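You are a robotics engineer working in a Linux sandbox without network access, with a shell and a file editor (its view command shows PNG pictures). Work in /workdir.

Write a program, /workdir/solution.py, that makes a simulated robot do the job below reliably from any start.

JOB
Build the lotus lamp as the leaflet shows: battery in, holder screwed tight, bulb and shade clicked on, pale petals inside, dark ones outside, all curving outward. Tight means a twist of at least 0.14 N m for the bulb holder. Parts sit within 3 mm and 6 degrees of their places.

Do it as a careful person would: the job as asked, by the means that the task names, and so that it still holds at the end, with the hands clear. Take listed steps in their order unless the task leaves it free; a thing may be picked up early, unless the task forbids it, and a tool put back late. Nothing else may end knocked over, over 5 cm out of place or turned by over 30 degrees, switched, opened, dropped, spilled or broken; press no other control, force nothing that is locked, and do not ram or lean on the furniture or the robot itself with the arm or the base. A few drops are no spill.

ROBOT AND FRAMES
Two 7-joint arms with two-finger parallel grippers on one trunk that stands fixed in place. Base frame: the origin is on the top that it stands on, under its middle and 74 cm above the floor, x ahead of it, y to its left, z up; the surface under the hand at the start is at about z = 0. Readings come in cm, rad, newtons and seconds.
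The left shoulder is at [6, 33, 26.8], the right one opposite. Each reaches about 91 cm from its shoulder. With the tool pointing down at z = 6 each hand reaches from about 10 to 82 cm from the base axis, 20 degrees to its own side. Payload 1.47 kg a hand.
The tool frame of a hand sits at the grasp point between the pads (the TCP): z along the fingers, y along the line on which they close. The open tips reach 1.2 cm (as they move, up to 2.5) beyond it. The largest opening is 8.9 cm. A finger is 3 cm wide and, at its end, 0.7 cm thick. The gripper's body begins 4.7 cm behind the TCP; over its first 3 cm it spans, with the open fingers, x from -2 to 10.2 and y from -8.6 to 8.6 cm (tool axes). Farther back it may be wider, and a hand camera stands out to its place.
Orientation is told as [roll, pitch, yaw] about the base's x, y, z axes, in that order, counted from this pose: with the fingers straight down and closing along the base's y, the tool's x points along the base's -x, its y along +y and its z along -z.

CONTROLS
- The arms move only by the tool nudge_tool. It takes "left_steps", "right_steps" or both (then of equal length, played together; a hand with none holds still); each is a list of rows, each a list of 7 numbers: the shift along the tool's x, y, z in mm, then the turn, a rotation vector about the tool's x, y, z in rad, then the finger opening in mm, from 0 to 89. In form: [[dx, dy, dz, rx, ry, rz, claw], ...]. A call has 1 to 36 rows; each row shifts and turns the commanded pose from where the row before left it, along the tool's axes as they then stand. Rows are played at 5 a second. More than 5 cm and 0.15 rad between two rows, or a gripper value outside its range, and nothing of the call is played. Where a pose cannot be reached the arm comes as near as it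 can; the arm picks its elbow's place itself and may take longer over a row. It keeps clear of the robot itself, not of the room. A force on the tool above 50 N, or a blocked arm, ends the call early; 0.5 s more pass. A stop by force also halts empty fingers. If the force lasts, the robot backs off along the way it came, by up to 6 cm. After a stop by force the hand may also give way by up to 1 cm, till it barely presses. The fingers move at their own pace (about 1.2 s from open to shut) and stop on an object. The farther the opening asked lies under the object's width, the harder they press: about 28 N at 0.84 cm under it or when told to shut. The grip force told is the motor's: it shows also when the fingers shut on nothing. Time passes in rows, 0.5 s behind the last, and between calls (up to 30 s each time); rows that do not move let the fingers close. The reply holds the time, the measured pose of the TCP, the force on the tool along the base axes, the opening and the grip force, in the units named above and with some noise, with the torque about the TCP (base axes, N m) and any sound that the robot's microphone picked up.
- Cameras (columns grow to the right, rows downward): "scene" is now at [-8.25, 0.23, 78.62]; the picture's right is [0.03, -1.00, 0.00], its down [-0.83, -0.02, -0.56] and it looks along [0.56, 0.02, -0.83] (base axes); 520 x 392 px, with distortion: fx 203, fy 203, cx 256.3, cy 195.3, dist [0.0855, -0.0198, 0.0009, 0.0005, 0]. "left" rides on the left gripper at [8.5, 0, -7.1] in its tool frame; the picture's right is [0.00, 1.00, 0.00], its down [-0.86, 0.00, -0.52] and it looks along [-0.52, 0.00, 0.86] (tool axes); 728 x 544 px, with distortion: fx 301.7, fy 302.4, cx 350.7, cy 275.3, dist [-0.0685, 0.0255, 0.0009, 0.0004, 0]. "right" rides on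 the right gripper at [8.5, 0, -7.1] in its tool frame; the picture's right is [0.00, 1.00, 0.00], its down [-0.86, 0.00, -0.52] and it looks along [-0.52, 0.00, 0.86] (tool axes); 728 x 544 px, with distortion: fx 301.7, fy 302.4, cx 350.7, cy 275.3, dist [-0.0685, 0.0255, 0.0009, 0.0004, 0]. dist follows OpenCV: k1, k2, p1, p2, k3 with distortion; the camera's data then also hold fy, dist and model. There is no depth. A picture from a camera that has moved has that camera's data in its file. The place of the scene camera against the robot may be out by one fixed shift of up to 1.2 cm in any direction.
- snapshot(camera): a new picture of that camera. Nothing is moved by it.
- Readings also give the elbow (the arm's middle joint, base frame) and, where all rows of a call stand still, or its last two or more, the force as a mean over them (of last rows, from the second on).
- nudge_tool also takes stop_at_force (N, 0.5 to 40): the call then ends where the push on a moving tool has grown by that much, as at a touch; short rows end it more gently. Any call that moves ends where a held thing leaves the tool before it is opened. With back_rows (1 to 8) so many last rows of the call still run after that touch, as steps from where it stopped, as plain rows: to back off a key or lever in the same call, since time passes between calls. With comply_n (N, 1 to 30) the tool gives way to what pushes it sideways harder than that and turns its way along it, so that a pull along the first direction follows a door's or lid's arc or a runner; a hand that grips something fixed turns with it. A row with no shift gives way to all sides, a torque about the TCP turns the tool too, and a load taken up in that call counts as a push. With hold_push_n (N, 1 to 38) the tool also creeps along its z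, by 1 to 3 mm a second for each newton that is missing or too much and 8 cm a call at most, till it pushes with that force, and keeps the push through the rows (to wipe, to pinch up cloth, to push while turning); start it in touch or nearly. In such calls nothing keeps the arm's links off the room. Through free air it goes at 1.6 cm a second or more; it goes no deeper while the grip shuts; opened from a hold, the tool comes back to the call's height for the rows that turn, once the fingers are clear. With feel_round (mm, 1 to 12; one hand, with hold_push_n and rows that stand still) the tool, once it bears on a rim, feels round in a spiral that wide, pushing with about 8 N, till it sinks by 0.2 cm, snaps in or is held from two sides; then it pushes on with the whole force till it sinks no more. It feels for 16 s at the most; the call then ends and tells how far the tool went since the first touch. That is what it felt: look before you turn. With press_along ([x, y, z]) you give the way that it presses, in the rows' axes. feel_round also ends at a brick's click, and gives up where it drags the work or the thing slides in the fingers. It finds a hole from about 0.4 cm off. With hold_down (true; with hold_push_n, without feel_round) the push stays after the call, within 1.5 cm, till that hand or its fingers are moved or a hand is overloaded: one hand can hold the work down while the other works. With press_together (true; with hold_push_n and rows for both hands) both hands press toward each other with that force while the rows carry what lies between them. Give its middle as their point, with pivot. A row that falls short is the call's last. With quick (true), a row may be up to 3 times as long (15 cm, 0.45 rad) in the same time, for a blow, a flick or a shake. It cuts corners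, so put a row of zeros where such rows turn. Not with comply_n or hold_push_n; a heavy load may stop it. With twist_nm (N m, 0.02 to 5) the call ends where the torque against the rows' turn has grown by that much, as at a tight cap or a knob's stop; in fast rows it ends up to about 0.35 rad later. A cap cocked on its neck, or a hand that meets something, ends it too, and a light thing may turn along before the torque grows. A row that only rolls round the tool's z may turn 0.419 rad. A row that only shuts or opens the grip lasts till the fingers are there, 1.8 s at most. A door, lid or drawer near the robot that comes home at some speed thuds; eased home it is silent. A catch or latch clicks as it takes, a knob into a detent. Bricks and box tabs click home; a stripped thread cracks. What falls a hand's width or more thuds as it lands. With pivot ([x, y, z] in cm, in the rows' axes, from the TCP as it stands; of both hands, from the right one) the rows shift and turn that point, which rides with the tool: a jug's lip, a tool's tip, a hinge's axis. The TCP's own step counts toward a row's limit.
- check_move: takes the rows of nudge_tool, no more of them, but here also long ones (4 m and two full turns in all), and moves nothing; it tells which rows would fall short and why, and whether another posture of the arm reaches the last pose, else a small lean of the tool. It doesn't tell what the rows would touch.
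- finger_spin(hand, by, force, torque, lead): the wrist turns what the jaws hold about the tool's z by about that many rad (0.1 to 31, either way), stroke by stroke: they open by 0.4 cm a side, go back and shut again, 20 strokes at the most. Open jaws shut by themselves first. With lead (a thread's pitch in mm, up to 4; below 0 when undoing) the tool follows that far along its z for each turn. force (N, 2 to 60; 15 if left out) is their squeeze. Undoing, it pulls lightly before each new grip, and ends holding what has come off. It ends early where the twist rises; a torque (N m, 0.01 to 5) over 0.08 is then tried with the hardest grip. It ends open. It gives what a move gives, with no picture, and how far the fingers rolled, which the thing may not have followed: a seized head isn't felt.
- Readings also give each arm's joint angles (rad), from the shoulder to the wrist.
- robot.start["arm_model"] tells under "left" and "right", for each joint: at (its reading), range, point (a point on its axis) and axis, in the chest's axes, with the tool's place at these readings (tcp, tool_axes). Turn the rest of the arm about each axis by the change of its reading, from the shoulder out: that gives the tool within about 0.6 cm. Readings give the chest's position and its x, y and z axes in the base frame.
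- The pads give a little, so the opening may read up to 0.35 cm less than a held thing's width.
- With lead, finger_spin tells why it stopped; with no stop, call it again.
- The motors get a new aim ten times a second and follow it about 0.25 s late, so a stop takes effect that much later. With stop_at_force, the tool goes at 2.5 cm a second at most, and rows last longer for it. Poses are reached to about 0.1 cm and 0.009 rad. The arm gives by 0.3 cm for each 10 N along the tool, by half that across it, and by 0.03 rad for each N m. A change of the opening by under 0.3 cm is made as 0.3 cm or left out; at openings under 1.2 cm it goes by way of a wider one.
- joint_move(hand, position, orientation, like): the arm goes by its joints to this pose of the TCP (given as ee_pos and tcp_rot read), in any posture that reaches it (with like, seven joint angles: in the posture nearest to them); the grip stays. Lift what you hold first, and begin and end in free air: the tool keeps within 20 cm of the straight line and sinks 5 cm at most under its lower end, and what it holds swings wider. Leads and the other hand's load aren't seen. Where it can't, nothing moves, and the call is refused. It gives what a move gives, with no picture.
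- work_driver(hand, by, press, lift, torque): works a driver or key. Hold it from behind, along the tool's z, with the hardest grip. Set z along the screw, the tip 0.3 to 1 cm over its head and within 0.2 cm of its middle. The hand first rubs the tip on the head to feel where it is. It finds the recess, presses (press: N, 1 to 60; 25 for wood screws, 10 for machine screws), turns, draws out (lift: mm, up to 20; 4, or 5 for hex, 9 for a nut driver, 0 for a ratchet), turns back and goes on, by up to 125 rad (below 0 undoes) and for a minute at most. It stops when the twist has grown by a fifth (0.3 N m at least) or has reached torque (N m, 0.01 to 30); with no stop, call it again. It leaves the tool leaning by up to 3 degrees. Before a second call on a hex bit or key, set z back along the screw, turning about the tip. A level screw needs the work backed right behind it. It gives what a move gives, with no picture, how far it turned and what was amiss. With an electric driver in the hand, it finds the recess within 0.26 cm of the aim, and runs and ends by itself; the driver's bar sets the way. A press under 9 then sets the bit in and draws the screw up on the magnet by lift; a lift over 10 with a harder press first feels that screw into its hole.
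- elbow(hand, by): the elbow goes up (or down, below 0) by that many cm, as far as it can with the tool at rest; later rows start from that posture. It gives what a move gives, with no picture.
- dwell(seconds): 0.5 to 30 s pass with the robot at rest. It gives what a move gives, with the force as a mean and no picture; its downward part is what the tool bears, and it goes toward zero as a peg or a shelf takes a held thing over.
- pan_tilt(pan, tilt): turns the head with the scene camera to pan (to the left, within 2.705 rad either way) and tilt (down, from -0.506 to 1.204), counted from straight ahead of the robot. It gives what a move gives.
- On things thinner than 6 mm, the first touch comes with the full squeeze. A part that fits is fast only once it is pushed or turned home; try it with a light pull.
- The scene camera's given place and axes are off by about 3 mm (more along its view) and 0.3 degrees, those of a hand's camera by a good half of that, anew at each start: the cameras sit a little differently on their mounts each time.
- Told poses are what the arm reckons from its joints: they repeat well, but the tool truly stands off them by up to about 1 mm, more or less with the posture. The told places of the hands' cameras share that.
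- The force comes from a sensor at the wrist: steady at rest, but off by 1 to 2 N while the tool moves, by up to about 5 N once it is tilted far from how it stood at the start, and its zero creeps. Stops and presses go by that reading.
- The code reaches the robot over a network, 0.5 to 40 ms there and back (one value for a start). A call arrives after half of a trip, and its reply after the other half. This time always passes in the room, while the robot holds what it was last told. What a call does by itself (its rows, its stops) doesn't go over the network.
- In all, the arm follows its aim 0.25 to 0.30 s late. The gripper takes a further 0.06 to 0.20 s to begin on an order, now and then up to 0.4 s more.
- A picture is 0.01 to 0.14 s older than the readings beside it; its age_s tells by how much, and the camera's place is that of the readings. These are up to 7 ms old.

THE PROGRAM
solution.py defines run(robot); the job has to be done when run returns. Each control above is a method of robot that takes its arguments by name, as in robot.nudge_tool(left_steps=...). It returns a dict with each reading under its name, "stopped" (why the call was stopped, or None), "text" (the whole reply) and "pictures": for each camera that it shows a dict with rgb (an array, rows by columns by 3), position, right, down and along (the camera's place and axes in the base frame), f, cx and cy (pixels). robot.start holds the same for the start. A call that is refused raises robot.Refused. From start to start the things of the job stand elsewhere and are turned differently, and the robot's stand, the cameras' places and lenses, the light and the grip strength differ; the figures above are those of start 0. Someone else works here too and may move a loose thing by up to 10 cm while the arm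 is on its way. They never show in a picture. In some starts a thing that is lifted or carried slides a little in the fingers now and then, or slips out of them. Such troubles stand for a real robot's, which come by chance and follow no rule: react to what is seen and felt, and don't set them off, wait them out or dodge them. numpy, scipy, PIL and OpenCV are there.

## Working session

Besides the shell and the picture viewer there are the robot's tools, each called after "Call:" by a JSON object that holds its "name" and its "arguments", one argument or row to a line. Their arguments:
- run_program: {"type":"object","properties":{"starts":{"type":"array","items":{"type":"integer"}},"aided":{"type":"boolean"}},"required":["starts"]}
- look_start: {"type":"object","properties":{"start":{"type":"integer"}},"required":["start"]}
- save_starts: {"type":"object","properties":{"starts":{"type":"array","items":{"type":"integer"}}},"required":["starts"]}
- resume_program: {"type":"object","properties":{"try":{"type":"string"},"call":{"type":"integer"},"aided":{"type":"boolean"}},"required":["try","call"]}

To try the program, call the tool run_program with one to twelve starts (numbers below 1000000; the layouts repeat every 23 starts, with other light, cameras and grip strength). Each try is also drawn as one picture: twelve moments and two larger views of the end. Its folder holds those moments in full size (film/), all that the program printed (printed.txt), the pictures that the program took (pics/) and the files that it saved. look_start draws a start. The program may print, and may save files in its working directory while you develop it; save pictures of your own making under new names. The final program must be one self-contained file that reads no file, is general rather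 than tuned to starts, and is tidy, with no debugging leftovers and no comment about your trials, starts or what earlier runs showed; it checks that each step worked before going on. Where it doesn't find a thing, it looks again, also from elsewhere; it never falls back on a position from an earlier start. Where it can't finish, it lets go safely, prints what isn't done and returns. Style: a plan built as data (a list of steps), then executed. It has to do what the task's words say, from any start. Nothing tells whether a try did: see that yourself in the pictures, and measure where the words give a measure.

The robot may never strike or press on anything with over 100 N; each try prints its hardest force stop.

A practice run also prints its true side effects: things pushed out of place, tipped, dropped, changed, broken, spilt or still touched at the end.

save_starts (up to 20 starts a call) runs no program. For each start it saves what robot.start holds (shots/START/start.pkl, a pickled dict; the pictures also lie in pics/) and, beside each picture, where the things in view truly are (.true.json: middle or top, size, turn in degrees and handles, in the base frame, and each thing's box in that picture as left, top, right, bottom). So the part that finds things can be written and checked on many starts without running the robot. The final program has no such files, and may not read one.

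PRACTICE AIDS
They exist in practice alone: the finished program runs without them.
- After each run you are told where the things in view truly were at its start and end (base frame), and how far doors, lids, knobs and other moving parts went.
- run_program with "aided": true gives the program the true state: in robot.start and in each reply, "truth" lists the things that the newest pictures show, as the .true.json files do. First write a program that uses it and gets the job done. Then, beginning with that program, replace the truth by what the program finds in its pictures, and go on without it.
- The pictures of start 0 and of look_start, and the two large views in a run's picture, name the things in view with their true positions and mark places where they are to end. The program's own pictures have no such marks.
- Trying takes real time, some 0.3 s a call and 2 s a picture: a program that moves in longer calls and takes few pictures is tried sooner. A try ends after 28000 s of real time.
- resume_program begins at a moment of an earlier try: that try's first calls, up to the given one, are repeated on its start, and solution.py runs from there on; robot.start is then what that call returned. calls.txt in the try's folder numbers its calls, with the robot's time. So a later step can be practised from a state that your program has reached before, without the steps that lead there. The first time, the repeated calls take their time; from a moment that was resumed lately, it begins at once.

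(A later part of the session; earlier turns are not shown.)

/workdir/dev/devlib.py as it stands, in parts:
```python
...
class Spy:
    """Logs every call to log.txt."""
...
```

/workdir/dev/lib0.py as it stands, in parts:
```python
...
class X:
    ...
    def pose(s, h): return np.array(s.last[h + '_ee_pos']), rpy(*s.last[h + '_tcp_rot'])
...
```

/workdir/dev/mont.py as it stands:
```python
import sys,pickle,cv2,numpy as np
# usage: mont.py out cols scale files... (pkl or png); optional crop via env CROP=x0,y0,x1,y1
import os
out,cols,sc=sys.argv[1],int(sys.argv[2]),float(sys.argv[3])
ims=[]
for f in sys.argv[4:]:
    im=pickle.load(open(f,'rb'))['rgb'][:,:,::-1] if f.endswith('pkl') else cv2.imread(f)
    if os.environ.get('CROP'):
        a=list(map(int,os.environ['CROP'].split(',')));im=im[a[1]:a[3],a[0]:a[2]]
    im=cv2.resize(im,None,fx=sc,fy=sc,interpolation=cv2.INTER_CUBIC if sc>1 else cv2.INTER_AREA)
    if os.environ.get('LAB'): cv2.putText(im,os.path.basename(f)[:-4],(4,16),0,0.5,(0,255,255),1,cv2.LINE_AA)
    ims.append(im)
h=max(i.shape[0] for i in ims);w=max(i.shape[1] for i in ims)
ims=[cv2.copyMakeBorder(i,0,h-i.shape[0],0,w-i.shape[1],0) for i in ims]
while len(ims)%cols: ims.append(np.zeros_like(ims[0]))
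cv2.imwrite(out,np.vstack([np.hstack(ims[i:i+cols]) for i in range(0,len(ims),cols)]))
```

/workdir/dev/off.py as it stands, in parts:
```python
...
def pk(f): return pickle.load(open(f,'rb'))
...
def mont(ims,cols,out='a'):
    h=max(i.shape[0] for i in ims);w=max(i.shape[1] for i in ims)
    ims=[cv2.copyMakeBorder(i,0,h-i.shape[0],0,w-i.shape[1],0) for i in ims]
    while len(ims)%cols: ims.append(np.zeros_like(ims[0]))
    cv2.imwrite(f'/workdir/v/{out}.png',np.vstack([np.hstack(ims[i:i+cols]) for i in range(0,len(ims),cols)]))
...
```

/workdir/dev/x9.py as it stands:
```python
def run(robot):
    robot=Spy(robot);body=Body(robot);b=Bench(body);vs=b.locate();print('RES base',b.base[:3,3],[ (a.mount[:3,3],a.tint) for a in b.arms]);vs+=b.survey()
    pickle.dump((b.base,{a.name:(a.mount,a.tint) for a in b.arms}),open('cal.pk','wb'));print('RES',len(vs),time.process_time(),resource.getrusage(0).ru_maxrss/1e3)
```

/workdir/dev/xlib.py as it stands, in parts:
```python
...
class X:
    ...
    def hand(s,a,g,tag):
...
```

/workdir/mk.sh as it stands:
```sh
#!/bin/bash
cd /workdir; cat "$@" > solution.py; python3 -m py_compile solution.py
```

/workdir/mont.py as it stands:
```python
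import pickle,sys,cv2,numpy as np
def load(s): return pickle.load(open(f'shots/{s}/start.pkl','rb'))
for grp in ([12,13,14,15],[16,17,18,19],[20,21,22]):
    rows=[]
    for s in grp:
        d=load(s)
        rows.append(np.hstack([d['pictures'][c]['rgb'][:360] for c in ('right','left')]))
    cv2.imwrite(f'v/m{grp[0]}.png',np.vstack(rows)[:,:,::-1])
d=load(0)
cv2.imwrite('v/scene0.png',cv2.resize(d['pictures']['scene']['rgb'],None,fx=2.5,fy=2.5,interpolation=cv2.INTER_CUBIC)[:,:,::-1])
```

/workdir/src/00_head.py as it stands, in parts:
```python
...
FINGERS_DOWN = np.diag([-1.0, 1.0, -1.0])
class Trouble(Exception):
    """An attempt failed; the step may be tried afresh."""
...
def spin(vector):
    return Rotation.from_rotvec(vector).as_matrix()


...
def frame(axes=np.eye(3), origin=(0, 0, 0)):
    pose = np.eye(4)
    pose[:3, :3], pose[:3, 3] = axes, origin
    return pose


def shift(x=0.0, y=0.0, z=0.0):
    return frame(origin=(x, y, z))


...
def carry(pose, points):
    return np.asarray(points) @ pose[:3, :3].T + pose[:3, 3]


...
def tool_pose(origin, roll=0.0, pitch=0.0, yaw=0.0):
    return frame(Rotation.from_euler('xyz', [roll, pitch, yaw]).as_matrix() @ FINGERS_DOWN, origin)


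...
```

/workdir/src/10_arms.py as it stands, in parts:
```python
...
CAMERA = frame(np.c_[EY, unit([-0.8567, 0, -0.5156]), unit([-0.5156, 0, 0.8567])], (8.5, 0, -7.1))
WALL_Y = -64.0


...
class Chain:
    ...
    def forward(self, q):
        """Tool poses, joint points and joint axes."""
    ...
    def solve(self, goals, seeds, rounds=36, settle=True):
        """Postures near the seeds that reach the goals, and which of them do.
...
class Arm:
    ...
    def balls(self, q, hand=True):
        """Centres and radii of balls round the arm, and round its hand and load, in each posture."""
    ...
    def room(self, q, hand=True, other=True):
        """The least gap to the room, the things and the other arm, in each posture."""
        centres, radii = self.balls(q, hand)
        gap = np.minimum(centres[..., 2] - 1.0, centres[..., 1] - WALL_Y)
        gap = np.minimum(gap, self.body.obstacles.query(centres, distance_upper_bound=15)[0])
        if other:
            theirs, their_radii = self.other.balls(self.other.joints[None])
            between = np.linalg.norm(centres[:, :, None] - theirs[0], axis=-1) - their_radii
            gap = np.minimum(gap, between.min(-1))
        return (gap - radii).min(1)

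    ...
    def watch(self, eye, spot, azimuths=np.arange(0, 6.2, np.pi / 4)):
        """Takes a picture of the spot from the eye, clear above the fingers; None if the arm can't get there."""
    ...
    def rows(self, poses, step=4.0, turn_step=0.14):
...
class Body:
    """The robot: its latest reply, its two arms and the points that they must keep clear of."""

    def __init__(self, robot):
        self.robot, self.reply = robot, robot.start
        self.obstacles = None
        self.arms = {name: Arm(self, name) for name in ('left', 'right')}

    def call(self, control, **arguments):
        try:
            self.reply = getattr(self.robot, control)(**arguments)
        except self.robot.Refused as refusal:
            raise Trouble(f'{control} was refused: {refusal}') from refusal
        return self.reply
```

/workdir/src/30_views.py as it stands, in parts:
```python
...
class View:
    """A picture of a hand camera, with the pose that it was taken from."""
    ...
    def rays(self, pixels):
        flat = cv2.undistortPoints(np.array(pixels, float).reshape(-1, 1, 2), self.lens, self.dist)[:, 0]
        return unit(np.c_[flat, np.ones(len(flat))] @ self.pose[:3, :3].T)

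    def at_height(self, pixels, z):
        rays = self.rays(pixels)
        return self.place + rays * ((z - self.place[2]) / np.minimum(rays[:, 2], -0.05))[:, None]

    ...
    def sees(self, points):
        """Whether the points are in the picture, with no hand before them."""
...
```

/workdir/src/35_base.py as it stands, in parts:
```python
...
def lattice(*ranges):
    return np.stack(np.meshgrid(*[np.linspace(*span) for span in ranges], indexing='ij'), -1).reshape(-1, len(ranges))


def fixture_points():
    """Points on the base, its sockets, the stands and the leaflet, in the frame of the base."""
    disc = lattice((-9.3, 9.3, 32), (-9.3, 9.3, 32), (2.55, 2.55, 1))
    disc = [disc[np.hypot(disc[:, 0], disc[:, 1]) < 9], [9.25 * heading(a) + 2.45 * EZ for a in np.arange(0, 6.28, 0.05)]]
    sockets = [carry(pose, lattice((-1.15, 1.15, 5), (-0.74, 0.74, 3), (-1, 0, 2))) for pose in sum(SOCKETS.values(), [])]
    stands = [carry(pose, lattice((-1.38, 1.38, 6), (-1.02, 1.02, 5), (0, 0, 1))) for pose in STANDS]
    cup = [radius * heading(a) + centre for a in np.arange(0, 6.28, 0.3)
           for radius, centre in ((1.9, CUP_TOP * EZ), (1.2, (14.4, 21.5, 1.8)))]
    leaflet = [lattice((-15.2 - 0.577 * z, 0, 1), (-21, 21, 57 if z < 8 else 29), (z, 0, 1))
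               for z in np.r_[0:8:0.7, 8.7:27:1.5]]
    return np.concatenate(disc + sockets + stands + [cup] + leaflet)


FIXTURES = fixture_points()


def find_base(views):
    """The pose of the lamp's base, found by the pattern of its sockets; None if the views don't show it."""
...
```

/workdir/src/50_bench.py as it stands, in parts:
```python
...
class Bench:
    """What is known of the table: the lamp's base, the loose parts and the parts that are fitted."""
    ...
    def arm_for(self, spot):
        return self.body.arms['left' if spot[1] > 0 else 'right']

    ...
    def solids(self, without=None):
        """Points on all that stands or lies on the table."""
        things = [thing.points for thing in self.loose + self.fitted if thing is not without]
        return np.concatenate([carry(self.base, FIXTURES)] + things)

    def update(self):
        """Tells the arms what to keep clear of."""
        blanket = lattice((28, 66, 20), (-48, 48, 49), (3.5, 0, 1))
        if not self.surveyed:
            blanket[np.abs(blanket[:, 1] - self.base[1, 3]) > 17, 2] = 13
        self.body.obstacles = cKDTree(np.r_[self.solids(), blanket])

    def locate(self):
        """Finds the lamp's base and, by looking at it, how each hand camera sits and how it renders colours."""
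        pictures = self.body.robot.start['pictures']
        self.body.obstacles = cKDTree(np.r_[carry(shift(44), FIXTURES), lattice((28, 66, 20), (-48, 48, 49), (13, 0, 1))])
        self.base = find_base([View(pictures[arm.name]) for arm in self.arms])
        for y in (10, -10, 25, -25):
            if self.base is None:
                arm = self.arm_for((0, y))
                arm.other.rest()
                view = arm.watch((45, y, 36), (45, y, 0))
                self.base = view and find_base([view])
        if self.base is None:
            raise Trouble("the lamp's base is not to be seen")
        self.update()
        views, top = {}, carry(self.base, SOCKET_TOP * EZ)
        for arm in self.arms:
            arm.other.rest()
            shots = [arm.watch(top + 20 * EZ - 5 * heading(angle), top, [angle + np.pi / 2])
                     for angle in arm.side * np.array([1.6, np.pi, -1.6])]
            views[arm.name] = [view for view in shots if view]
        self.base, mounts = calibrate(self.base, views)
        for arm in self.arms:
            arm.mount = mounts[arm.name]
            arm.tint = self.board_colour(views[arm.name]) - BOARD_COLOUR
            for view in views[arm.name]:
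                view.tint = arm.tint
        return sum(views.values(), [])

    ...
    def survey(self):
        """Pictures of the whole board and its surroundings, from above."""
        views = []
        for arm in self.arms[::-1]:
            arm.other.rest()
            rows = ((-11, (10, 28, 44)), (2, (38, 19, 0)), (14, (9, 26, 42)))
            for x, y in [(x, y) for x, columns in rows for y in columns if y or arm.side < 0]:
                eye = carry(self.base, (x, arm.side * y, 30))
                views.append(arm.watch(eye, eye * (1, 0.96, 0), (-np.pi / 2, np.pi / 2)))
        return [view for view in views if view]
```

Call:
{"name": "run_program", "arguments": {
  "starts": [1],
  "aided": true
}}

```text
start 1: the program crashed; ended at 35 s after 22 calls; force stops 0; side effects: none; picture: runs/019_start1/film.png
truly, at the start (base frame, cm): battery pack middle [48.2, -42.4, 1.5], turned -3.0 degrees; pale lamp petal middle [52.4, -10.4, 1.4], turned -139.0 degrees; pale lamp petal middle [38.4, -10.8, 1.4], turned -141.0 degrees; pale lamp petal middle [47.5, -22.2, 1.4], turned -10.0 degrees; pale lamp petal middle [61.9, -5.7, 1.4], turned -151.0 degrees; pale lamp petal middle [27.1, -25.3, 1.0], turned -14.0 degrees; pale lamp petal middle [58.5, -31.7, 1.4], turned -117.0 degrees; pale lamp petal middle [47.5, -30.4, 1.4], turned 87.0 degrees; pale lamp petal middle [62.8, -20.0, 1.4], turned 166.0 degrees; dark lamp petal middle [42.2, 45.5, 1.0], turned -27.0 degrees; dark lamp petal middle [50.1, 30.0, 7.1], turned 90.0 degrees; dark lamp petal middle [32.0, 44.6, 1.1], turned -19.0 degrees; dark lamp petal middle [48.7, 41.7, 1.7], turned 87.0 degrees; dark lamp petal middle [31.0, 32.5, 1.6], turned -23.0 degrees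; dark lamp petal middle [39.7, 26.1, 2.3], turned 164.0 degrees; dark lamp petal middle [31.4, 20.1, 3.4], turned 60.0 degrees
truly, at the end (base frame, cm): battery pack middle [48.2, -42.4, 1.5], turned -3.0 degrees; pale lamp petal middle [52.4, -10.4, 1.4], turned -139.0 degrees; pale lamp petal middle [38.4, -10.8, 1.4], turned -141.0 degrees; pale lamp petal middle [47.5, -22.2, 1.4], turned -10.0 degrees; pale lamp petal middle [61.9, -5.7, 1.4], turned -151.0 degrees; pale lamp petal middle [27.1, -25.3, 1.0], turned -14.0 degrees; pale lamp petal middle [58.5, -31.7, 1.4], turned -117.0 degrees; pale lamp petal middle [47.5, -30.4, 1.4], turned 87.0 degrees; pale lamp petal middle [62.8, -20.0, 1.4], turned 166.0 degrees; dark lamp petal middle [42.2, 45.5, 1.0], turned -27.0 degrees; dark lamp petal middle [50.1, 30.0, 7.1], turned 90.0 degrees; dark lamp petal middle [32.0, 44.6, 1.1], turned -19.0 degrees; dark lamp petal middle [48.7, 41.7, 1.7], turned 87.0 degrees; dark lamp petal middle [31.0, 32.5, 1.6], turned -23.0 degrees; dark lamp petal middle [39.7, 26.1, 2.3], turned 164.0 degrees; dark lamp petal middle [31.4, 20.1, 3.4], turned 60.0 degrees
Traceback (most recent call last):
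  File "solution.py", line 1084, in run
    robot=Spy(robot);body=Body(robot);b=Bench(body);vs=b.locate();print('RES base',b.base[:3,3],[ (a.mount[:3,3],a.tint) for a in b.arms]);vs+=b.survey()
                                                                                                                                               ~~~~~~~~^^
  File "solution.py", line 1043, in survey
    views.append(arm.watch(eye, eye * (1, 0.96, 0), (-np.pi / 2, np.pi / 2)))
                 ~~~~~~~~~^^^^^^^^^^^^^^^^^^^^^^^^^^^^^^^^^^^^^^^^^^^^^^^^^^
  File "solution.py", line 361, in watch
    self.travel(goals[best], opening=None if self.held else FULL_OPEN)
    ~~~~~~~~~~~^^^^^^^^^^^^^^^^^^^^^^^^^^^^^^^^^^^^^^^^^^^^^^^^^^^^^^^
  File "solution.py", line 339, in travel
    self.swing(q, goal if q is route[-1] else None)
    ~~~~~~~~~~^^^^^^^^^^^^^^^^^^^^^^^^^^^^^^^^^^^^^
  File "solution.py", line 312, in swing
    raise Trouble(f'the {self.name} arm was stopped on its way: {self.body.reply["stopped"]}')
<run_path>.Trouble: the right arm was stopped on its way: stopped (right hand): the arm was blocked (upper arm on something outside); the commanded pose is now the measured one
```

```bash
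cd /workdir; cut -c1-150 runs/019_start1/log.txt | grep -v snap; ls runs/019_start1/pics | head -12 | tr '\n' ' '
```

```text
#1 t2.3 nudge R [40.0, -38.01, 28.0] [0.004, 0.0, -1.08] F[0.1, -0.2, 0.0] w8.88 g0.0  
#2 t4.6 joint L [44.26, 4.97, 16.72] [0.002, 0.1, 1.595] F[-0.5, 0.2, -0.1] w8.88 g0.2 q[ 1.1  0.1 -0.5  2.2  0.1  0.9 -1. ]  
#3 t5.4 nudge L [44.26, 4.97, 16.74] [0.002, 0.101, 1.604] F[-0.2, -0.1, 0.1] w8.88 g0.2  
#5 t8.3 joint L [41.56, 2.25, 16.8] [-0.002, 0.096, -3.14] F[-0.1, 0.4, -0.1] w8.88 g0.0 q[ 1.2  0.  -0.5  2.2 -0.1  0.8  0.8]  
#7 t10.7 joint L [44.3, -0.56, 16.73] [-0.004, 0.094, -1.601] F[-0.2, 0.3, 0.0] w8.88 g0.0 q[ 1.2  0.3 -0.4  1.9  0.   1.1  2.2]  
#9 t12.4 joint L [39.93, 38.06, 27.98] [-0.002, 0.0, -1.086] F[0.1, 0.2, -0.2] w8.88 g0.1 q[ 0.4 -0.5 -0.5  2.3 -0.2  1.3  2.1]  
#10 t15.0 joint R [44.21, -0.56, 16.78] [0.0, 0.098, -1.595] F[0.2, 0.3, 0.2] w8.88 g0.1 q[ 0.8  0.1 -0.1  2.1  0.1  0.9 -0.9]  
#11 t16.6 nudge R [44.21, -0.55, 16.78] [0.0, 0.098, -1.595] F[0.1, 0.1, 0.0] w8.88 g0.1  
#13 t19.4 joint R [41.57, 2.26, 16.76] [0.0, 0.094, -3.14] F[0.5, 0.0, 0.1] w8.88 g0.0 q[ 0.9  0.1 -0.1  2.1 -0.1  0.9  0.8]  
#15 t21.9 joint R [44.24, 5.04, 16.79] [0.0, 0.098, 1.6] F[0.1, 0.3, -0.4] w8.88 g0.1 q[ 0.9  0.3 -0.1  1.8 -0.   1.1  2.4]  
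RES base [44.15  2.06 -0.04] [(array([-0.04,  0.08, -0.  ]), array([0.01, 0.06, 0.05], dtype=float32)), (array([-0.11, -0.06, -0.2 ]), array([-0.02, -
#17 t24.2 joint R [27.47, -7.8, 20.47] [-0.012, 0.344, 3.14] F[0.3, 0.0, 0.2] w8.88 g0.1 q[ 0.9 -0.6  0.1  2.7 -0.3  0.8  1.2]  
#19 t29.3 joint R [38.71, -25.56, 20.44] [0.033, 0.34, 0.007] F[0.1, 0.2, 0.0] w8.88 g0.0 q[ 1.5 -0.4 -1.2  2.2 -0.3  1.4 -2.7]  
#21 t31.3 joint R [45.94, -29.22, 34.31] [0.114, 0.038, -0.351] F[0.2, 0.4, 0.0] w8.88 g0.0 q[ 0.5 -0.3 -0.4  2.   0.   1.4 -2.7]  
#22 t35.0 joint R [32.88, -42.73, 28.66] [0.093, 0.136, -1.972] F[0.3, 0.2, 0.0] w8.88 g0.0 q[ 0.4 -1.  -0.6  2.5 -0.4  1.4 -1.1]  the right upper arm
000_left.json 000_left.png 000_right.json 000_right.png 000_scene.json 000_scene.png 005_left.json 005_left.png 007_left.json 007_left.png 010_left.json 010_left.png 
```

```bash
cd /workdir && tail -2 runs/019_start1/log.txt | cut -c1-400; ls runs/019_start1/film; python3 dev/mont.py v/a.png 2 1.3 $(ls runs/019_start1/film/* | tail -2)
```

```text
#21 t31.3 joint R [45.94, -29.22, 34.31] [0.114, 0.038, -0.351] F[0.2, 0.4, 0.0] w8.88 g0.0 q[ 0.5 -0.3 -0.4  2.   0.   1.4 -2.7]  
#22 t35.0 joint R [32.88, -42.73, 28.66] [0.093, 0.136, -1.972] F[0.3, 0.2, 0.0] w8.88 g0.0 q[ 0.4 -1.  -0.6  2.5 -0.4  1.4 -1.1]  the right upper arm leant on something, up to 72 N | hardest press of base, trunk or arm so far: 72 N | stops so far: 1 | stopped (right hand): the arm was blocked (upper arm on something outside); the commanded pose is now the measured one
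00_0s.png
01_5s.png
02_5s.png
03_11s.png
04_17s.png
05_17s.png
06_22s.png
07_22s.png
08_29s.png
09_35s.png
10_35s.png
11_35s.png
```

View /workdir/runs/019_start1/film.png

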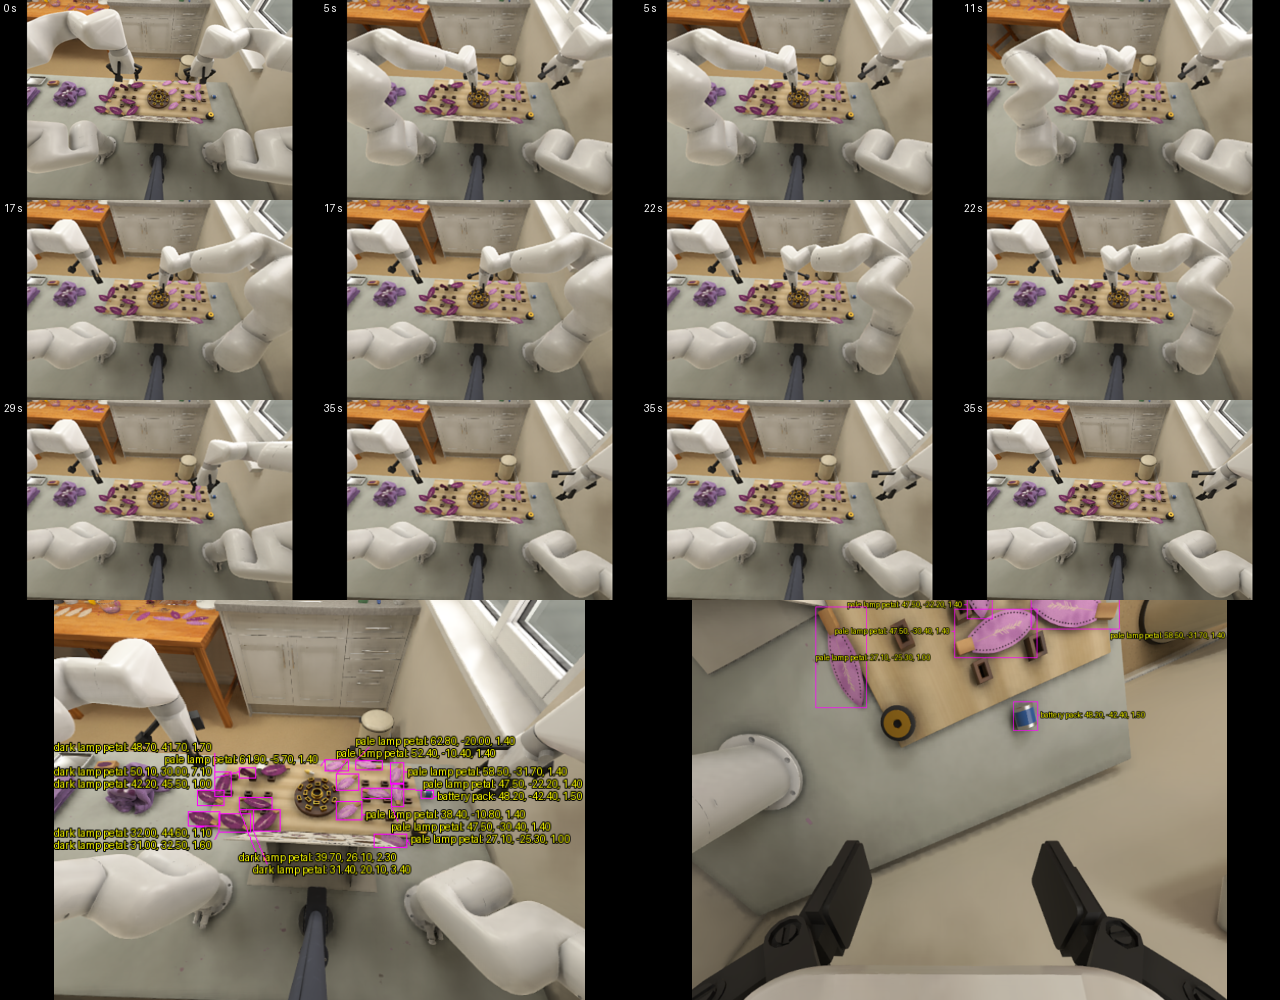

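```bash
cd /workdir && cat > dev/v1.py <<'EOF'
from off import *
class Rb: pass
rb=Rb();rb.start=pk('../shots/1/start.pkl');b=Body(rb);a=b.arms['right']
q,ok=a.chain.solve(tool_pose((32.88,-42.73,28.66),.093,.136,-1.972),np.array([[0.4,-1,-0.6,2.5,-0.4,1.4,-1.1]]),10,False);print(q,ok)
t,p,ax=a.chain.forward(q);print(np.c_[p[0],ax[0]]);c,r=a.balls(q);print(np.c_[c[0],r][:13])
ims=[]
for s in(0,1,2,3):
    st=pk(f'../shots/{s}/start.pkl');v=View(st['pictures']['scene']);im=cv2.resize(v.rgb[:300,290:,::-1],None,fx=1.7,fy=1.7,interpolation=cv2.INTER_CUBIC);ims.append(im)
    v=View(st['pictures']['right']);ims.append(v.rgb[:510,:390,::-1])
mont(ims,4)
EOF
cd dev && python3 v1.py
```

```text
[[ 0.42 -0.98 -0.6   2.51 -0.41  1.37 -1.09]] [ True]
[[  5.99 -33.01  26.8    0.     0.     1.  ]
 [  5.99 -33.01  26.8   -0.4    0.91   0.  ]
 [-16.19 -42.83  43.24  -0.76  -0.33   0.56]
 [-12.78 -44.54  46.84  -0.05   0.88   0.47]
 [ 21.96 -45.39  51.91   1.     0.08  -0.05]
 [ 21.96 -45.39  51.91  -0.08   0.99   0.08]
 [ 30.81 -44.05  43.44   0.14   0.09  -0.99]]
[[  3.57 -27.52  26.8    5.9 ]
 [  1.3  -28.53  28.48   5.9 ]
 [ -0.98 -29.53  30.17   5.9 ]
 [ -3.25 -30.54  31.85   5.9 ]
 [ -5.52 -31.54  33.53   5.9 ]
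 [ -7.79 -32.55  35.21   5.9 ]
 [ -4.61 -37.7   34.65   6.5 ]
 [ -9.15 -39.71  38.02   7.  ]
 [-12.78 -44.54  46.84   9.  ]
 [ -5.32 -47.57  53.32   7.  ]
 [  3.21 -46.89  52.88   6.5 ]
 [ 12.42 -46.15  52.4    7.5 ]
 [ 21.96 -45.39  51.91   8.  ]]
```

View /workdir/v/a.png

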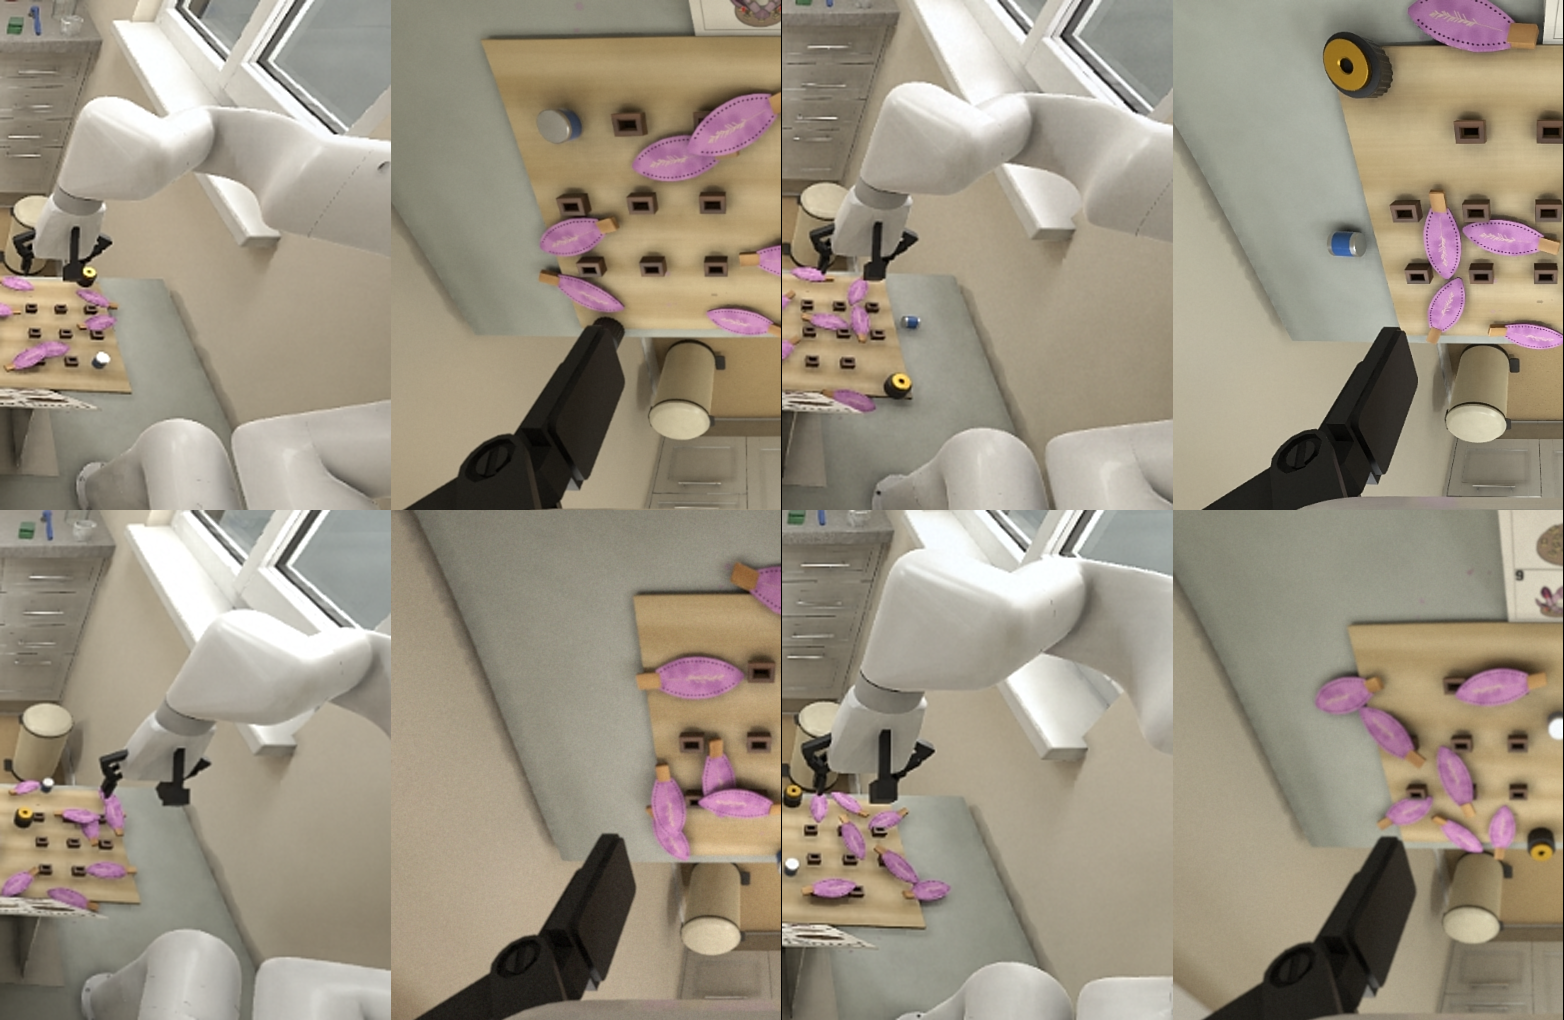

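```bash
cd /workdir && cat > dev/x10.py <<'EOF'
def run(robot):
    robot=Spy(robot)
    for i,(p,t) in enumerate(((-2.7,.6),(-1.9,.6),(-1.0,.5),(1.6,.6),(2.7,.6),(2.7,-.1))):
        robot.pan_tilt(pan=p,tilt=t);pickle.dump(robot.snapshot(camera='scene')['pictures']['scene'],open(f'h{i}.pkl','wb'))
EOF
./mk.sh src/*.py dev/devlib.py dev/x10.py
```

```text
(no output)
```

Call:
{"name": "run_program", "arguments": {
  "starts": [1]
}}

```text
start 1: the program ran to its end; ended at 8 s after 12 calls; force stops 0; side effects: pressed on wally- with the arm or base; picture: runs/020_start1/film.png
truly, at the start (base frame, cm): battery pack middle [48.2, -42.4, 1.5], turned -3.0 degrees; pale lamp petal middle [52.4, -10.4, 1.4], turned -139.0 degrees; pale lamp petal middle [38.4, -10.8, 1.4], turned -141.0 degrees; pale lamp petal middle [47.5, -22.2, 1.4], turned -10.0 degrees; pale lamp petal middle [61.9, -5.7, 1.4], turned -151.0 degrees; pale lamp petal middle [27.1, -25.3, 1.0], turned -14.0 degrees; pale lamp petal middle [58.5, -31.7, 1.4], turned -117.0 degrees; pale lamp petal middle [47.5, -30.4, 1.4], turned 87.0 degrees; pale lamp petal middle [62.8, -20.0, 1.4], turned 166.0 degrees; dark lamp petal middle [42.2, 45.5, 1.0], turned -27.0 degrees; dark lamp petal middle [50.1, 30.0, 7.1], turned 90.0 degrees; dark lamp petal middle [32.0, 44.6, 1.1], turned -19.0 degrees; dark lamp petal middle [48.7, 41.7, 1.7], turned 87.0 degrees; dark lamp petal middle [31.0, 32.5, 1.6], turned -23.0 degrees; dark lamp petal middle [39.7, 26.1, 2.3], turned 164.0 degrees; dark lamp petal middle [31.4, 20.1, 3.4], turned 60.0 degrees
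truly, at the end (base frame, cm): battery pack middle [48.2, -42.4, 1.5], turned -3.0 degrees; pale lamp petal middle [52.4, -10.4, 1.4], turned -139.0 degrees; pale lamp petal middle [38.4, -10.8, 1.4], turned -141.0 degrees; pale lamp petal middle [47.5, -22.2, 1.4], turned -10.0 degrees; pale lamp petal middle [61.9, -5.7, 1.4], turned -151.0 degrees; pale lamp petal middle [27.1, -25.3, 1.0], turned -14.0 degrees; pale lamp petal middle [58.5, -31.7, 1.4], turned -117.0 degrees; pale lamp petal middle [47.5, -30.4, 1.4], turned 87.0 degrees; pale lamp petal middle [62.8, -20.0, 1.4], turned 166.0 degrees; dark lamp petal middle [42.2, 45.5, 1.0], turned -27.0 degrees; dark lamp petal middle [50.1, 30.0, 7.1], turned 90.0 degrees; dark lamp petal middle [32.0, 44.6, 1.1], turned -19.0 degrees; dark lamp petal middle [48.7, 41.7, 1.7], turned 87.0 degrees; dark lamp petal middle [31.0, 32.5, 1.6], turned -23.0 degrees; dark lamp petal middle [39.7, 26.1, 2.3], turned 164.0 degrees; dark lamp petal middle [31.4, 20.1, 3.4], turned 60.0 degrees
```

```bash
cd /workdir/dev && cat > v1.py <<'EOF'
from off import *
mont([View(pk(f'../runs/020_start1/h{i}.pkl')).rgb[...,::-1] for i in range(6)],3)
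EOF
python3 v1.py
```

```text
(no output)
```

View /workdir/v/a.png

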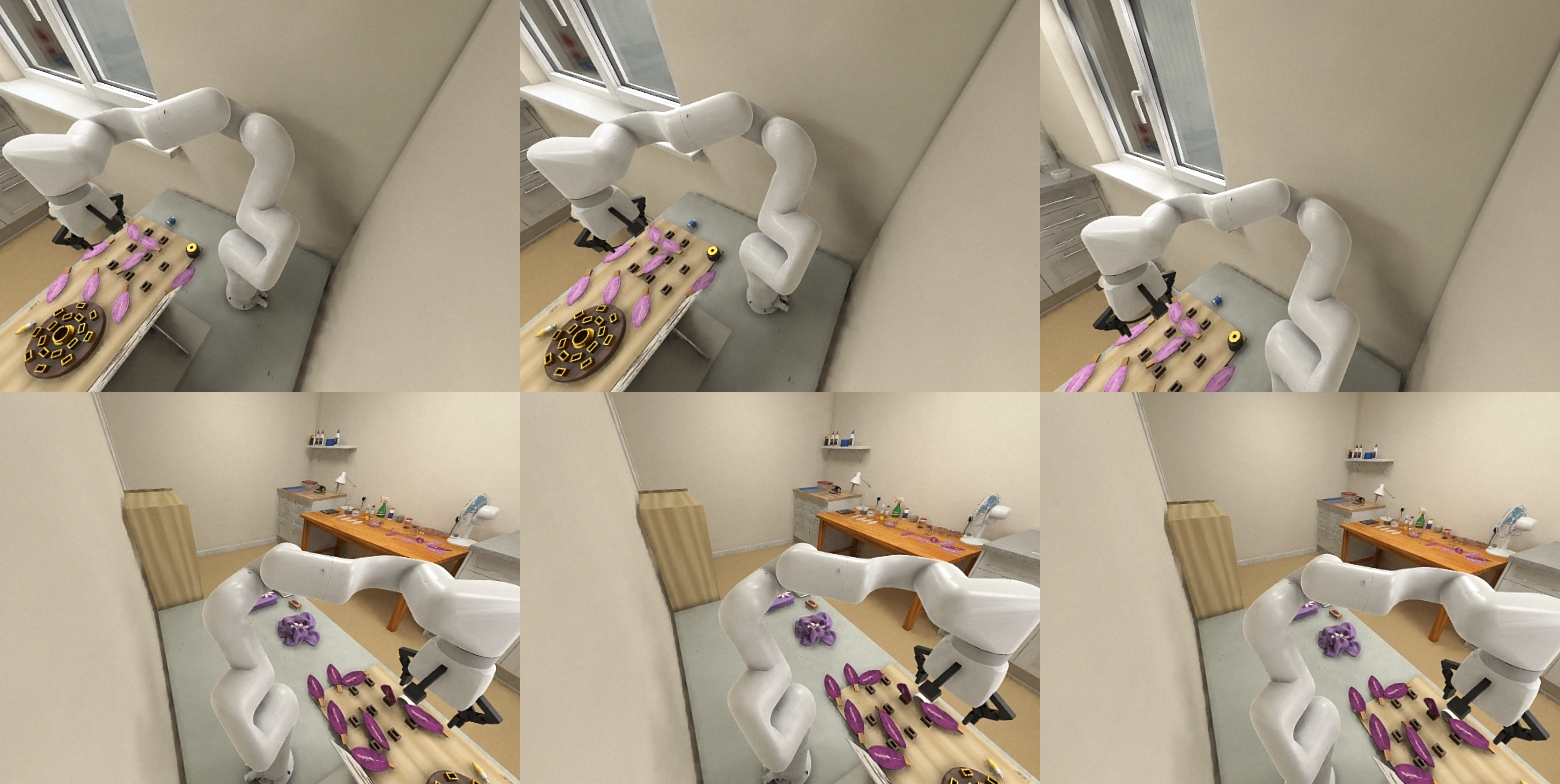

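```bash
cd /workdir/dev && cat > v1.py <<'EOF'
from off import *
V=[View(pk(f'../runs/020_start1/h{i}.pkl')) for i in range(6)]
for v in V[:4]: print(v.place,v.pose[:3,2])
v=V[0];print('table',v.at_height([(333,265),(296,388),(166,190),(250,225)],0))
print('left back',V[3].at_height([(160,610-392),(170,780-392)],0))
r=v.rays([(510,10),(430,135),(360,228)]);print('corner dirs',r[:,0]/r[:,1])
# sill corner in scene pictures
for s,uv in((0,(240,247)),(1,(1021-782,246)),(2,(258,756-510)),(3,(1050-782,760-510))):
    st=pk(f'../shots/{s}/start.pkl');w=View(st['pictures']['scene']);r=w.rays([(uv[0]/1.7+290,uv[1]/1.7),((uv[0]+38)/1.7+290,(uv[1]-3)/1.7)]);print(s,w.place,r)
    for y in(-57,-62): print('   wall',y,w.place+r[1]*(y-w.place[1])/r[1,1], end='')
    print()
    if s<2: print('  table corner',w.at_height([((163 if s==0 else 940-782)/1.7+290,281/1.7)],0))
for s,uv in((0,(476-391,334)),(1,(1294-1173,341)),(2,(562-391,860-510)),(3,(1318-1173,848-510))):
    st=pk(f'../shots/{s}/start.pkl');print(s,View(st['pictures']['right']).at_height([uv],0))
EOF
python3 v1.py
```

```text
[-11.68  -7.7   80.05] [ 0.33 -0.6  -0.72]
[-11.62  -7.75  80.16] [ 0.34 -0.61 -0.72]
[-10.51  -8.54  83.01] [ 0.48 -0.74 -0.48]
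[-11.56   8.84  82.24] [ 0.37  0.75 -0.55]
table [[-17.84 -56.66   0.  ]
 [-18.17 -17.83   0.  ]
 [ 66.68 -55.67   0.  ]
 [ 18.83 -57.27   0.  ]]
left back [[-16.26 125.44   0.  ]
 [-22.06  43.14   0.  ]]
corner dirs [0.2  0.2  0.16]
0 [-8.25  0.23 78.62] [[ 0.59 -0.61 -0.53]
 [ 0.57 -0.65 -0.51]]
   wall -57 [ 42.04 -57.    33.93]   wall -62 [ 46.43 -62.    30.03]
  table corner [[ 64.43 -62.4    0.  ]]
1 [-8.24  0.42 78.64] [[ 0.61 -0.56 -0.56]
 [ 0.6  -0.6  -0.53]]
   wall -57 [ 48.5 -57.   28.1]   wall -62 [ 53.44 -62.    23.7 ]
  table corner [[ 64.43 -53.64   0.  ]]
2 [-8.22  0.39 78.65] [[ 0.6  -0.61 -0.52]
 [ 0.58 -0.65 -0.5 ]]
   wall -57 [ 42.66 -57.    34.8 ]   wall -62 [ 47.09 -62.    30.98]
3 [-7.99  0.23 78.9 ] [[ 0.6  -0.59 -0.54]
 [ 0.58 -0.63 -0.52]]
   wall -57 [ 44.91 -57.    31.67]   wall -62 [ 49.53 -62.    27.54]
0 [[ 65.44 -62.78   0.  ]]
1 [[ 65.92 -57.02   0.  ]]
2 [[ 65.77 -63.02   0.  ]]
3 [[ 66.04 -56.56  -0.  ]]
```

```bash
cd /workdir
python3 - <<'EOF'
s=open('src/10_arms.py').read()
s=s.replace("WALL_Y = -64.0\n","")
s=s.replace("gap = np.minimum(centres[..., 2] - 1.0, centres[..., 1] - WALL_Y)","gap = (centres - self.body.corner).min(-1)")
s=s.replace('''its two arms and the points that they must keep clear of."""''','''its two arms, and the points and the corner of the room that they keep clear of."""''')
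s=s.replace("self.obstacles = None\n","self.obstacles = self.corner = None\n")
open('src/10_arms.py','w').write(s)
s=open('src/35_base.py').read()
s=s.replace("    return np.concatenate(disc + sockets + stands + [cup] + leaflet)","    sill = lattice((1, 45, 23), (-58, -52.5, 3), (21, 31, 5))\n    return np.concatenate(disc + sockets + stands + [cup, sill] + leaflet)")
s=s.replace("the stands and the leaflet, in","the stands, the leaflet and the window sill, in")
s=s.replace("FIXTURES = fixture_points()","FIXTURES = fixture_points()\nROOM_CORNER = np.array([-62.5, -59.3, 1.0])")
open('src/35_base.py','w').write(s)
s=open('src/50_bench.py').read()
s=s.replace('''        self.body.obstacles = cKDTree(np.r_[self.solids(), blanket])
''','''        self.body.obstacles = cKDTree(np.r_[self.solids(), blanket])
        self.body.corner = carry(self.base, ROOM_CORNER)
''')
old=s[s.index("        self.body.obstacles = cKDTree(np.r_[carry(shift(44)"):s.index("        self.update()\n        views, top")]
new='''        base = find_base([View(pictures[arm.name]) for arm in self.arms])
        for y in (8, -8, 22, -22):
            if base is None:
                self.keep_high()
                arm = self.arm_for((0, y))
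                view = arm.watch((45, y, 40), (45, y, 0))
                base = view and find_base([view])
        if base is None:
            raise Trouble("the lamp's base is not to be seen")
        self.base = base
'''
s=s.replace(old,new)
s=s.replace('''    def locate(self):''','''    def keep_high(self):
        """Keeps the arms high up and their elbows in, while nothing is known of the room."""
        self.body.obstacles = cKDTree(lattice((10, 66, 29), (-48, 48, 49), (16, 0, 1)))
        self.body.corner = np.array([-16, -54, 1.0])

    def locate(self):''')
old=s[s.index("            rows = ((-11"):s.index("        return [view for view in views if view]\n")]
new='''            rows = ((-7, (9, 25, 39)), (3, (33, 17, 0)), (13, (9, 25, 39)))
            for x, y in [(x, y) for x, columns in rows for y in columns if y or arm.side < 0]:
                eye, spot = carry(self.base, [(x, arm.side * y, 30), (1.3 * x - 1, arm.side * y, 0)])
                views.append(arm.watch(eye, spot, (-2.2, -np.pi / 2, -0.9)))
'''
s=s.replace(old,new)
open('src/50_bench.py','w').write(s)
EOF
cat > dev/fake.py <<'EOF'
from off import *
class Fake:
    """kinematics only"""
    class Refused(Exception): pass
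    def __init__(s,n,verbose=True):
        s.start=pk(f'/workdir/shots/{n}/start.pkl');s.r=dict(s.start);s.b=Body(s);s.t=0;s.v=verbose;s.cmd={h:a.pose for h,a in s.b.arms.items()};s.calls=0
    def set(s,h,q,T):
        s.r=dict(s.r);s.cmd[h]=T;s.r[h+'_joint angles']=q;s.r[h+'_ee_pos']=T[:3,3];s.r[h+'_tcp_rot']=Rotation.from_matrix(T[:3,:3]@FINGERS_DOWN).as_euler('xyz');s.r['stopped']=None;s.calls+=1
    def joint_move(s,hand,position,orientation,like):
        q=np.array(like);dt=.9+np.max(abs(q-s.r[hand+'_joint angles'])*[1.4,1.4,1.4,1.4,1,1,1]);s.t+=dt;s.set(hand,q,tool_pose(position,*orientation))
        if s.v:print(f'{s.t:.0f} J',hand[0],np.array(position),q)
        return s.r
    def nudge_tool(s,left_steps=None,right_steps=None,**k):
        h='left' if left_steps else 'right';rows=left_steps or right_steps;T=s.cmd[h];q=np.array(s.r[h+'_joint angles'])[None];ch=s.b.arms[h].chain
        for r in rows:
            T=T@frame(spin(r[3:6]),np.array(r[:3])/10);q,ok=ch.solve(T,q,4,False)
        s.t+=.5+.2*len(rows);s.set(h,q[0],T);s.r[h+'_gripper_width']=rows[-1][6]/10
        if s.v:print(f'{s.t:.0f} n',h[0],T[:3,3],q[0],'' if ok[0] else 'SHORT')
        return s.r
    def snapshot(s,camera):
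        p=dict(s.start['pictures'][camera]);C=s.cmd[camera]@CAMERA;p.update(position=C[:3,3],right=C[:3,0],down=C[:3,1],along=C[:3,2]);return {'pictures':{camera:p}}
if __name__=='__main__':
    for n in(0,1):
        f=Fake(n,n==1);body=Body(f);b=Bench(body);b.base=shift(44,-3 if n==0 else 2);b.update();t=time.time();vs=b.survey();print(len(vs),f.t,time.time()-t)
        g=lattice((24,68,12),(-52,52,27),(2,0,1));g[:,1]+=b.base[1,3];print(sum((v.sees(g)&(np.linalg.norm(g-v.place,axis=1)<38)).astype(int) for v in vs).reshape(12,27)[::-1,::-1])
EOF
cd dev && python3 fake.py
```

```text
17 39.981336929132574 0.8658995628356934
[[ 1  1  1  2  2  4  4  4  4  3  2  3  3  3  4  4  4  3  3  3  3  3  2  2  2  2  1]
 [ 1  2  2  2  4  5  5  5  5  5  4  4  5  5  5  5  5  6  5  5  5  5  4  3  3  3  2]
 [ 1  2  3  3  4  5  6  5  5  7  5  4  6  8  6  5  6  8  6  5  5  5  4  3  3  3  2]
 [ 1  3  3  4  5  6  6  7  6  8  8  7  6  7  7  6  7  7  6  7  5  5  5  4  3  3  2]
 [ 2  3  3  5  5  6  8  8  9  8  8 10  6  7  7  9  8  7  8  8  7  5  5  5  3  3  2]
 [ 2  4  4  5  5  8  8  8  9  9  9 10  9  6  7  9  7  9  8  8  7  7  5  4  4  3  2]
 [ 3  3  4  5  6  7  7  8  8  7  8  9  9  7  8  7  7  8  8  7  7  6  5  4  3  3  3]
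 [ 3  3  5  5  6  7  6  7  9  9  7  8  8  9  7  5  7  8  8  8  8  6  6  4  3  3  3]
 [ 3  4  4  4  5  6  6  5  8  9  8  6  7  9  7  5  7  9  7  6  7  6  6  4  3  3  3]
 [ 2  3  4  3  4  3  4  5  6  5  5  4  4  3  4  4  5  5  5  6  6  4  4  3  3  2  2]
 [ 1  3  3  3  2  2  4  5  4  5  4  5  2  2  3  5  5  4  3  5  5  4  3  3  3  2  1]
 [ 1  1  3  3  2  2  5  5  4  3  4  5  3  2  4  5  4  3  4  5  5  3  3  3  3  1  1]]
2 n l [40. 38. 28.] [ 0.82 -0.67 -0.75  2.31 -0.44  1.39 -2.46] 
6 J r [30.42 -7.   21.09] [ 1.4  -0.53 -0.45  2.57 -0.51  0.98  1.27]
7 n r [30.42 -7.   21.09] [ 1.4  -0.53 -0.45  2.57 -0.51  0.98  1.27] 
9 J r [ 31.48 -19.7   20.98] [ 0.92 -0.67 -0.21  2.68 -0.43  1.17  1.55]
11 J r [47.9  -9.53 42.98] [ 0.72 -0.59 -0.2   2.47  0.86  0.28  0.22]
14 J r [ 31.48 -33.7   20.98] [ 1.27 -0.51 -0.74  2.49  2.46 -1.12 -1.6 ]
15 n r [ 41.34 -31.    20.48] [ 1.57 -0.55 -1.08  2.33  2.32 -0.93 -2.2 ] 
17 n r [ 42.56 -18.5   20.48] [ 2.08 -0.66 -1.3   2.17  2.31 -0.95 -2.64] 
19 J r [56.07 -1.61 43.07] [ 1.52 -0.3  -0.85  2.16  0.85  0.1  -0.9 ]
21 J r [42.56 -1.5  20.48] [ 1.89 -0.32 -1.15  2.35 -0.53  0.64  0.43]
23 n r [52.32 -7.   19.96] [ 1.79  0.07 -1.23  2.24 -0.33  0.53  0.83] 
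24 n r [ 53.38 -19.7   20.07] [ 1.67 -0.17 -1.25  2.26 -0.72  0.79  1.52] 
26 n r [ 53.38 -33.7   20.07] [ 1.35 -0.47 -1.21  2.36 -1.    0.83  1.4 ] 
28 J r [ 40. -38.  28.] [ 0.5  -0.54 -0.52  2.32 -0.27  1.31  1.25]
32 J l [30.42 11.   21.09] [ 0.97 -0.61 -0.12  2.68 -0.31  0.93  1.03]
33 n l [30.42 11.   21.09] [ 0.97 -0.61 -0.12  2.68 -0.31  0.93  1.03] 
34 n l [31.62 23.51 20.97] [ 0.68 -0.74 -0.11  2.73 -0.37  1.15  1.41] 
36 J l [31.65 31.38 30.23] [ 0.86 -1.   -0.33  2.56 -0.58  1.54  1.36]
37 J l [31.62 37.51 20.97] [ 0.98 -1.3  -0.7   2.78 -0.94  1.6   1.41]
38 n l [42.56 31.5  20.48] [ 1.3  -0.91 -0.94  2.57 -1.07  1.3   1.6 ] 
40 n l [41.34 19.   20.48] [ 1.58 -0.93 -0.97  2.58 -1.09  1.17  1.22] 
41 n l [52.32 11.   19.96] [ 2.09 -0.6  -1.44  2.23 -1.15  0.92  1.28] 
43 n l [53.52 23.51 20.08] [ 1.8  -0.52 -1.35  2.26 -1.06  1.03  1.69] 
44 n l [53.52 37.51 20.08] [ 1.42 -0.72 -1.28  2.33 -1.2   1.02  1.46] 
17 44.015573306983306 1.042320728302002
[[ 1  1  1  2  2  4  4  4  4  3  3  3  3  3  4  4  4  4  4  4  4  3  2  2  2  1  1]
 [ 1  2  2  2  4  5  5  5  5  5  4  4  5  4  4  4  5  6  5  5  5  5  4  3  3  3  2]
 [ 1  2  3  3  4  5  6  5  4  7  5  4  5  6  5  5  6  8  6  5  6  5  4  3  3  3  2]
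 [ 1  3  3  4  5  6  6  6  5  7  7  6  4  4  5  5  7  7  6  7  6  6  5  4  3  3  2]
 [ 2  3  3  5  5  6  7  7  8  7  7  7  5  5  5  8  7  7  8  8  7  6  5  5  3  3  2]
 [ 2  4  4  5  5  8  8  8  9  9  9 10  8  7  8 10  9  9  9  8  8  8  5  5  4  3  2]
 [ 3  3  4  5  6  7  7  8  8  7  8  8  8  7  8  9  9  8  7  7  7  7  5  4  3  3  3]
 [ 3  3  5  5  6  7  6  7  9  9  7  7  7  9  7  7  8  9  8  6  6  7  6  4  4  3  3]
 [ 3  4  4  4  5  6  6  5  8  9  8  6  7  9  8  6  8  9  7  5  6  7  6  4  3  3  3]
 [ 2  3  4  3  4  4  5  5  6  6  6  5  4  4  5  5  6  5  5  5  5  5  4  3  3  2  2]
 [ 1  3  3  3  2  3  5  5  4  5  5  5  2  3  4  5  5  3  3  5  5  5  3  3  3  2  1]
 [ 1  1  3  3  2  2  5  5  4  3  4  5  3  2  4  5  3  2  4  5  5  3  3  3  3  1  1]]
```

```bash
cd /workdir && ./mk.sh src/*.py dev/devlib.py dev/x9.py
```

```text
(no output)
```

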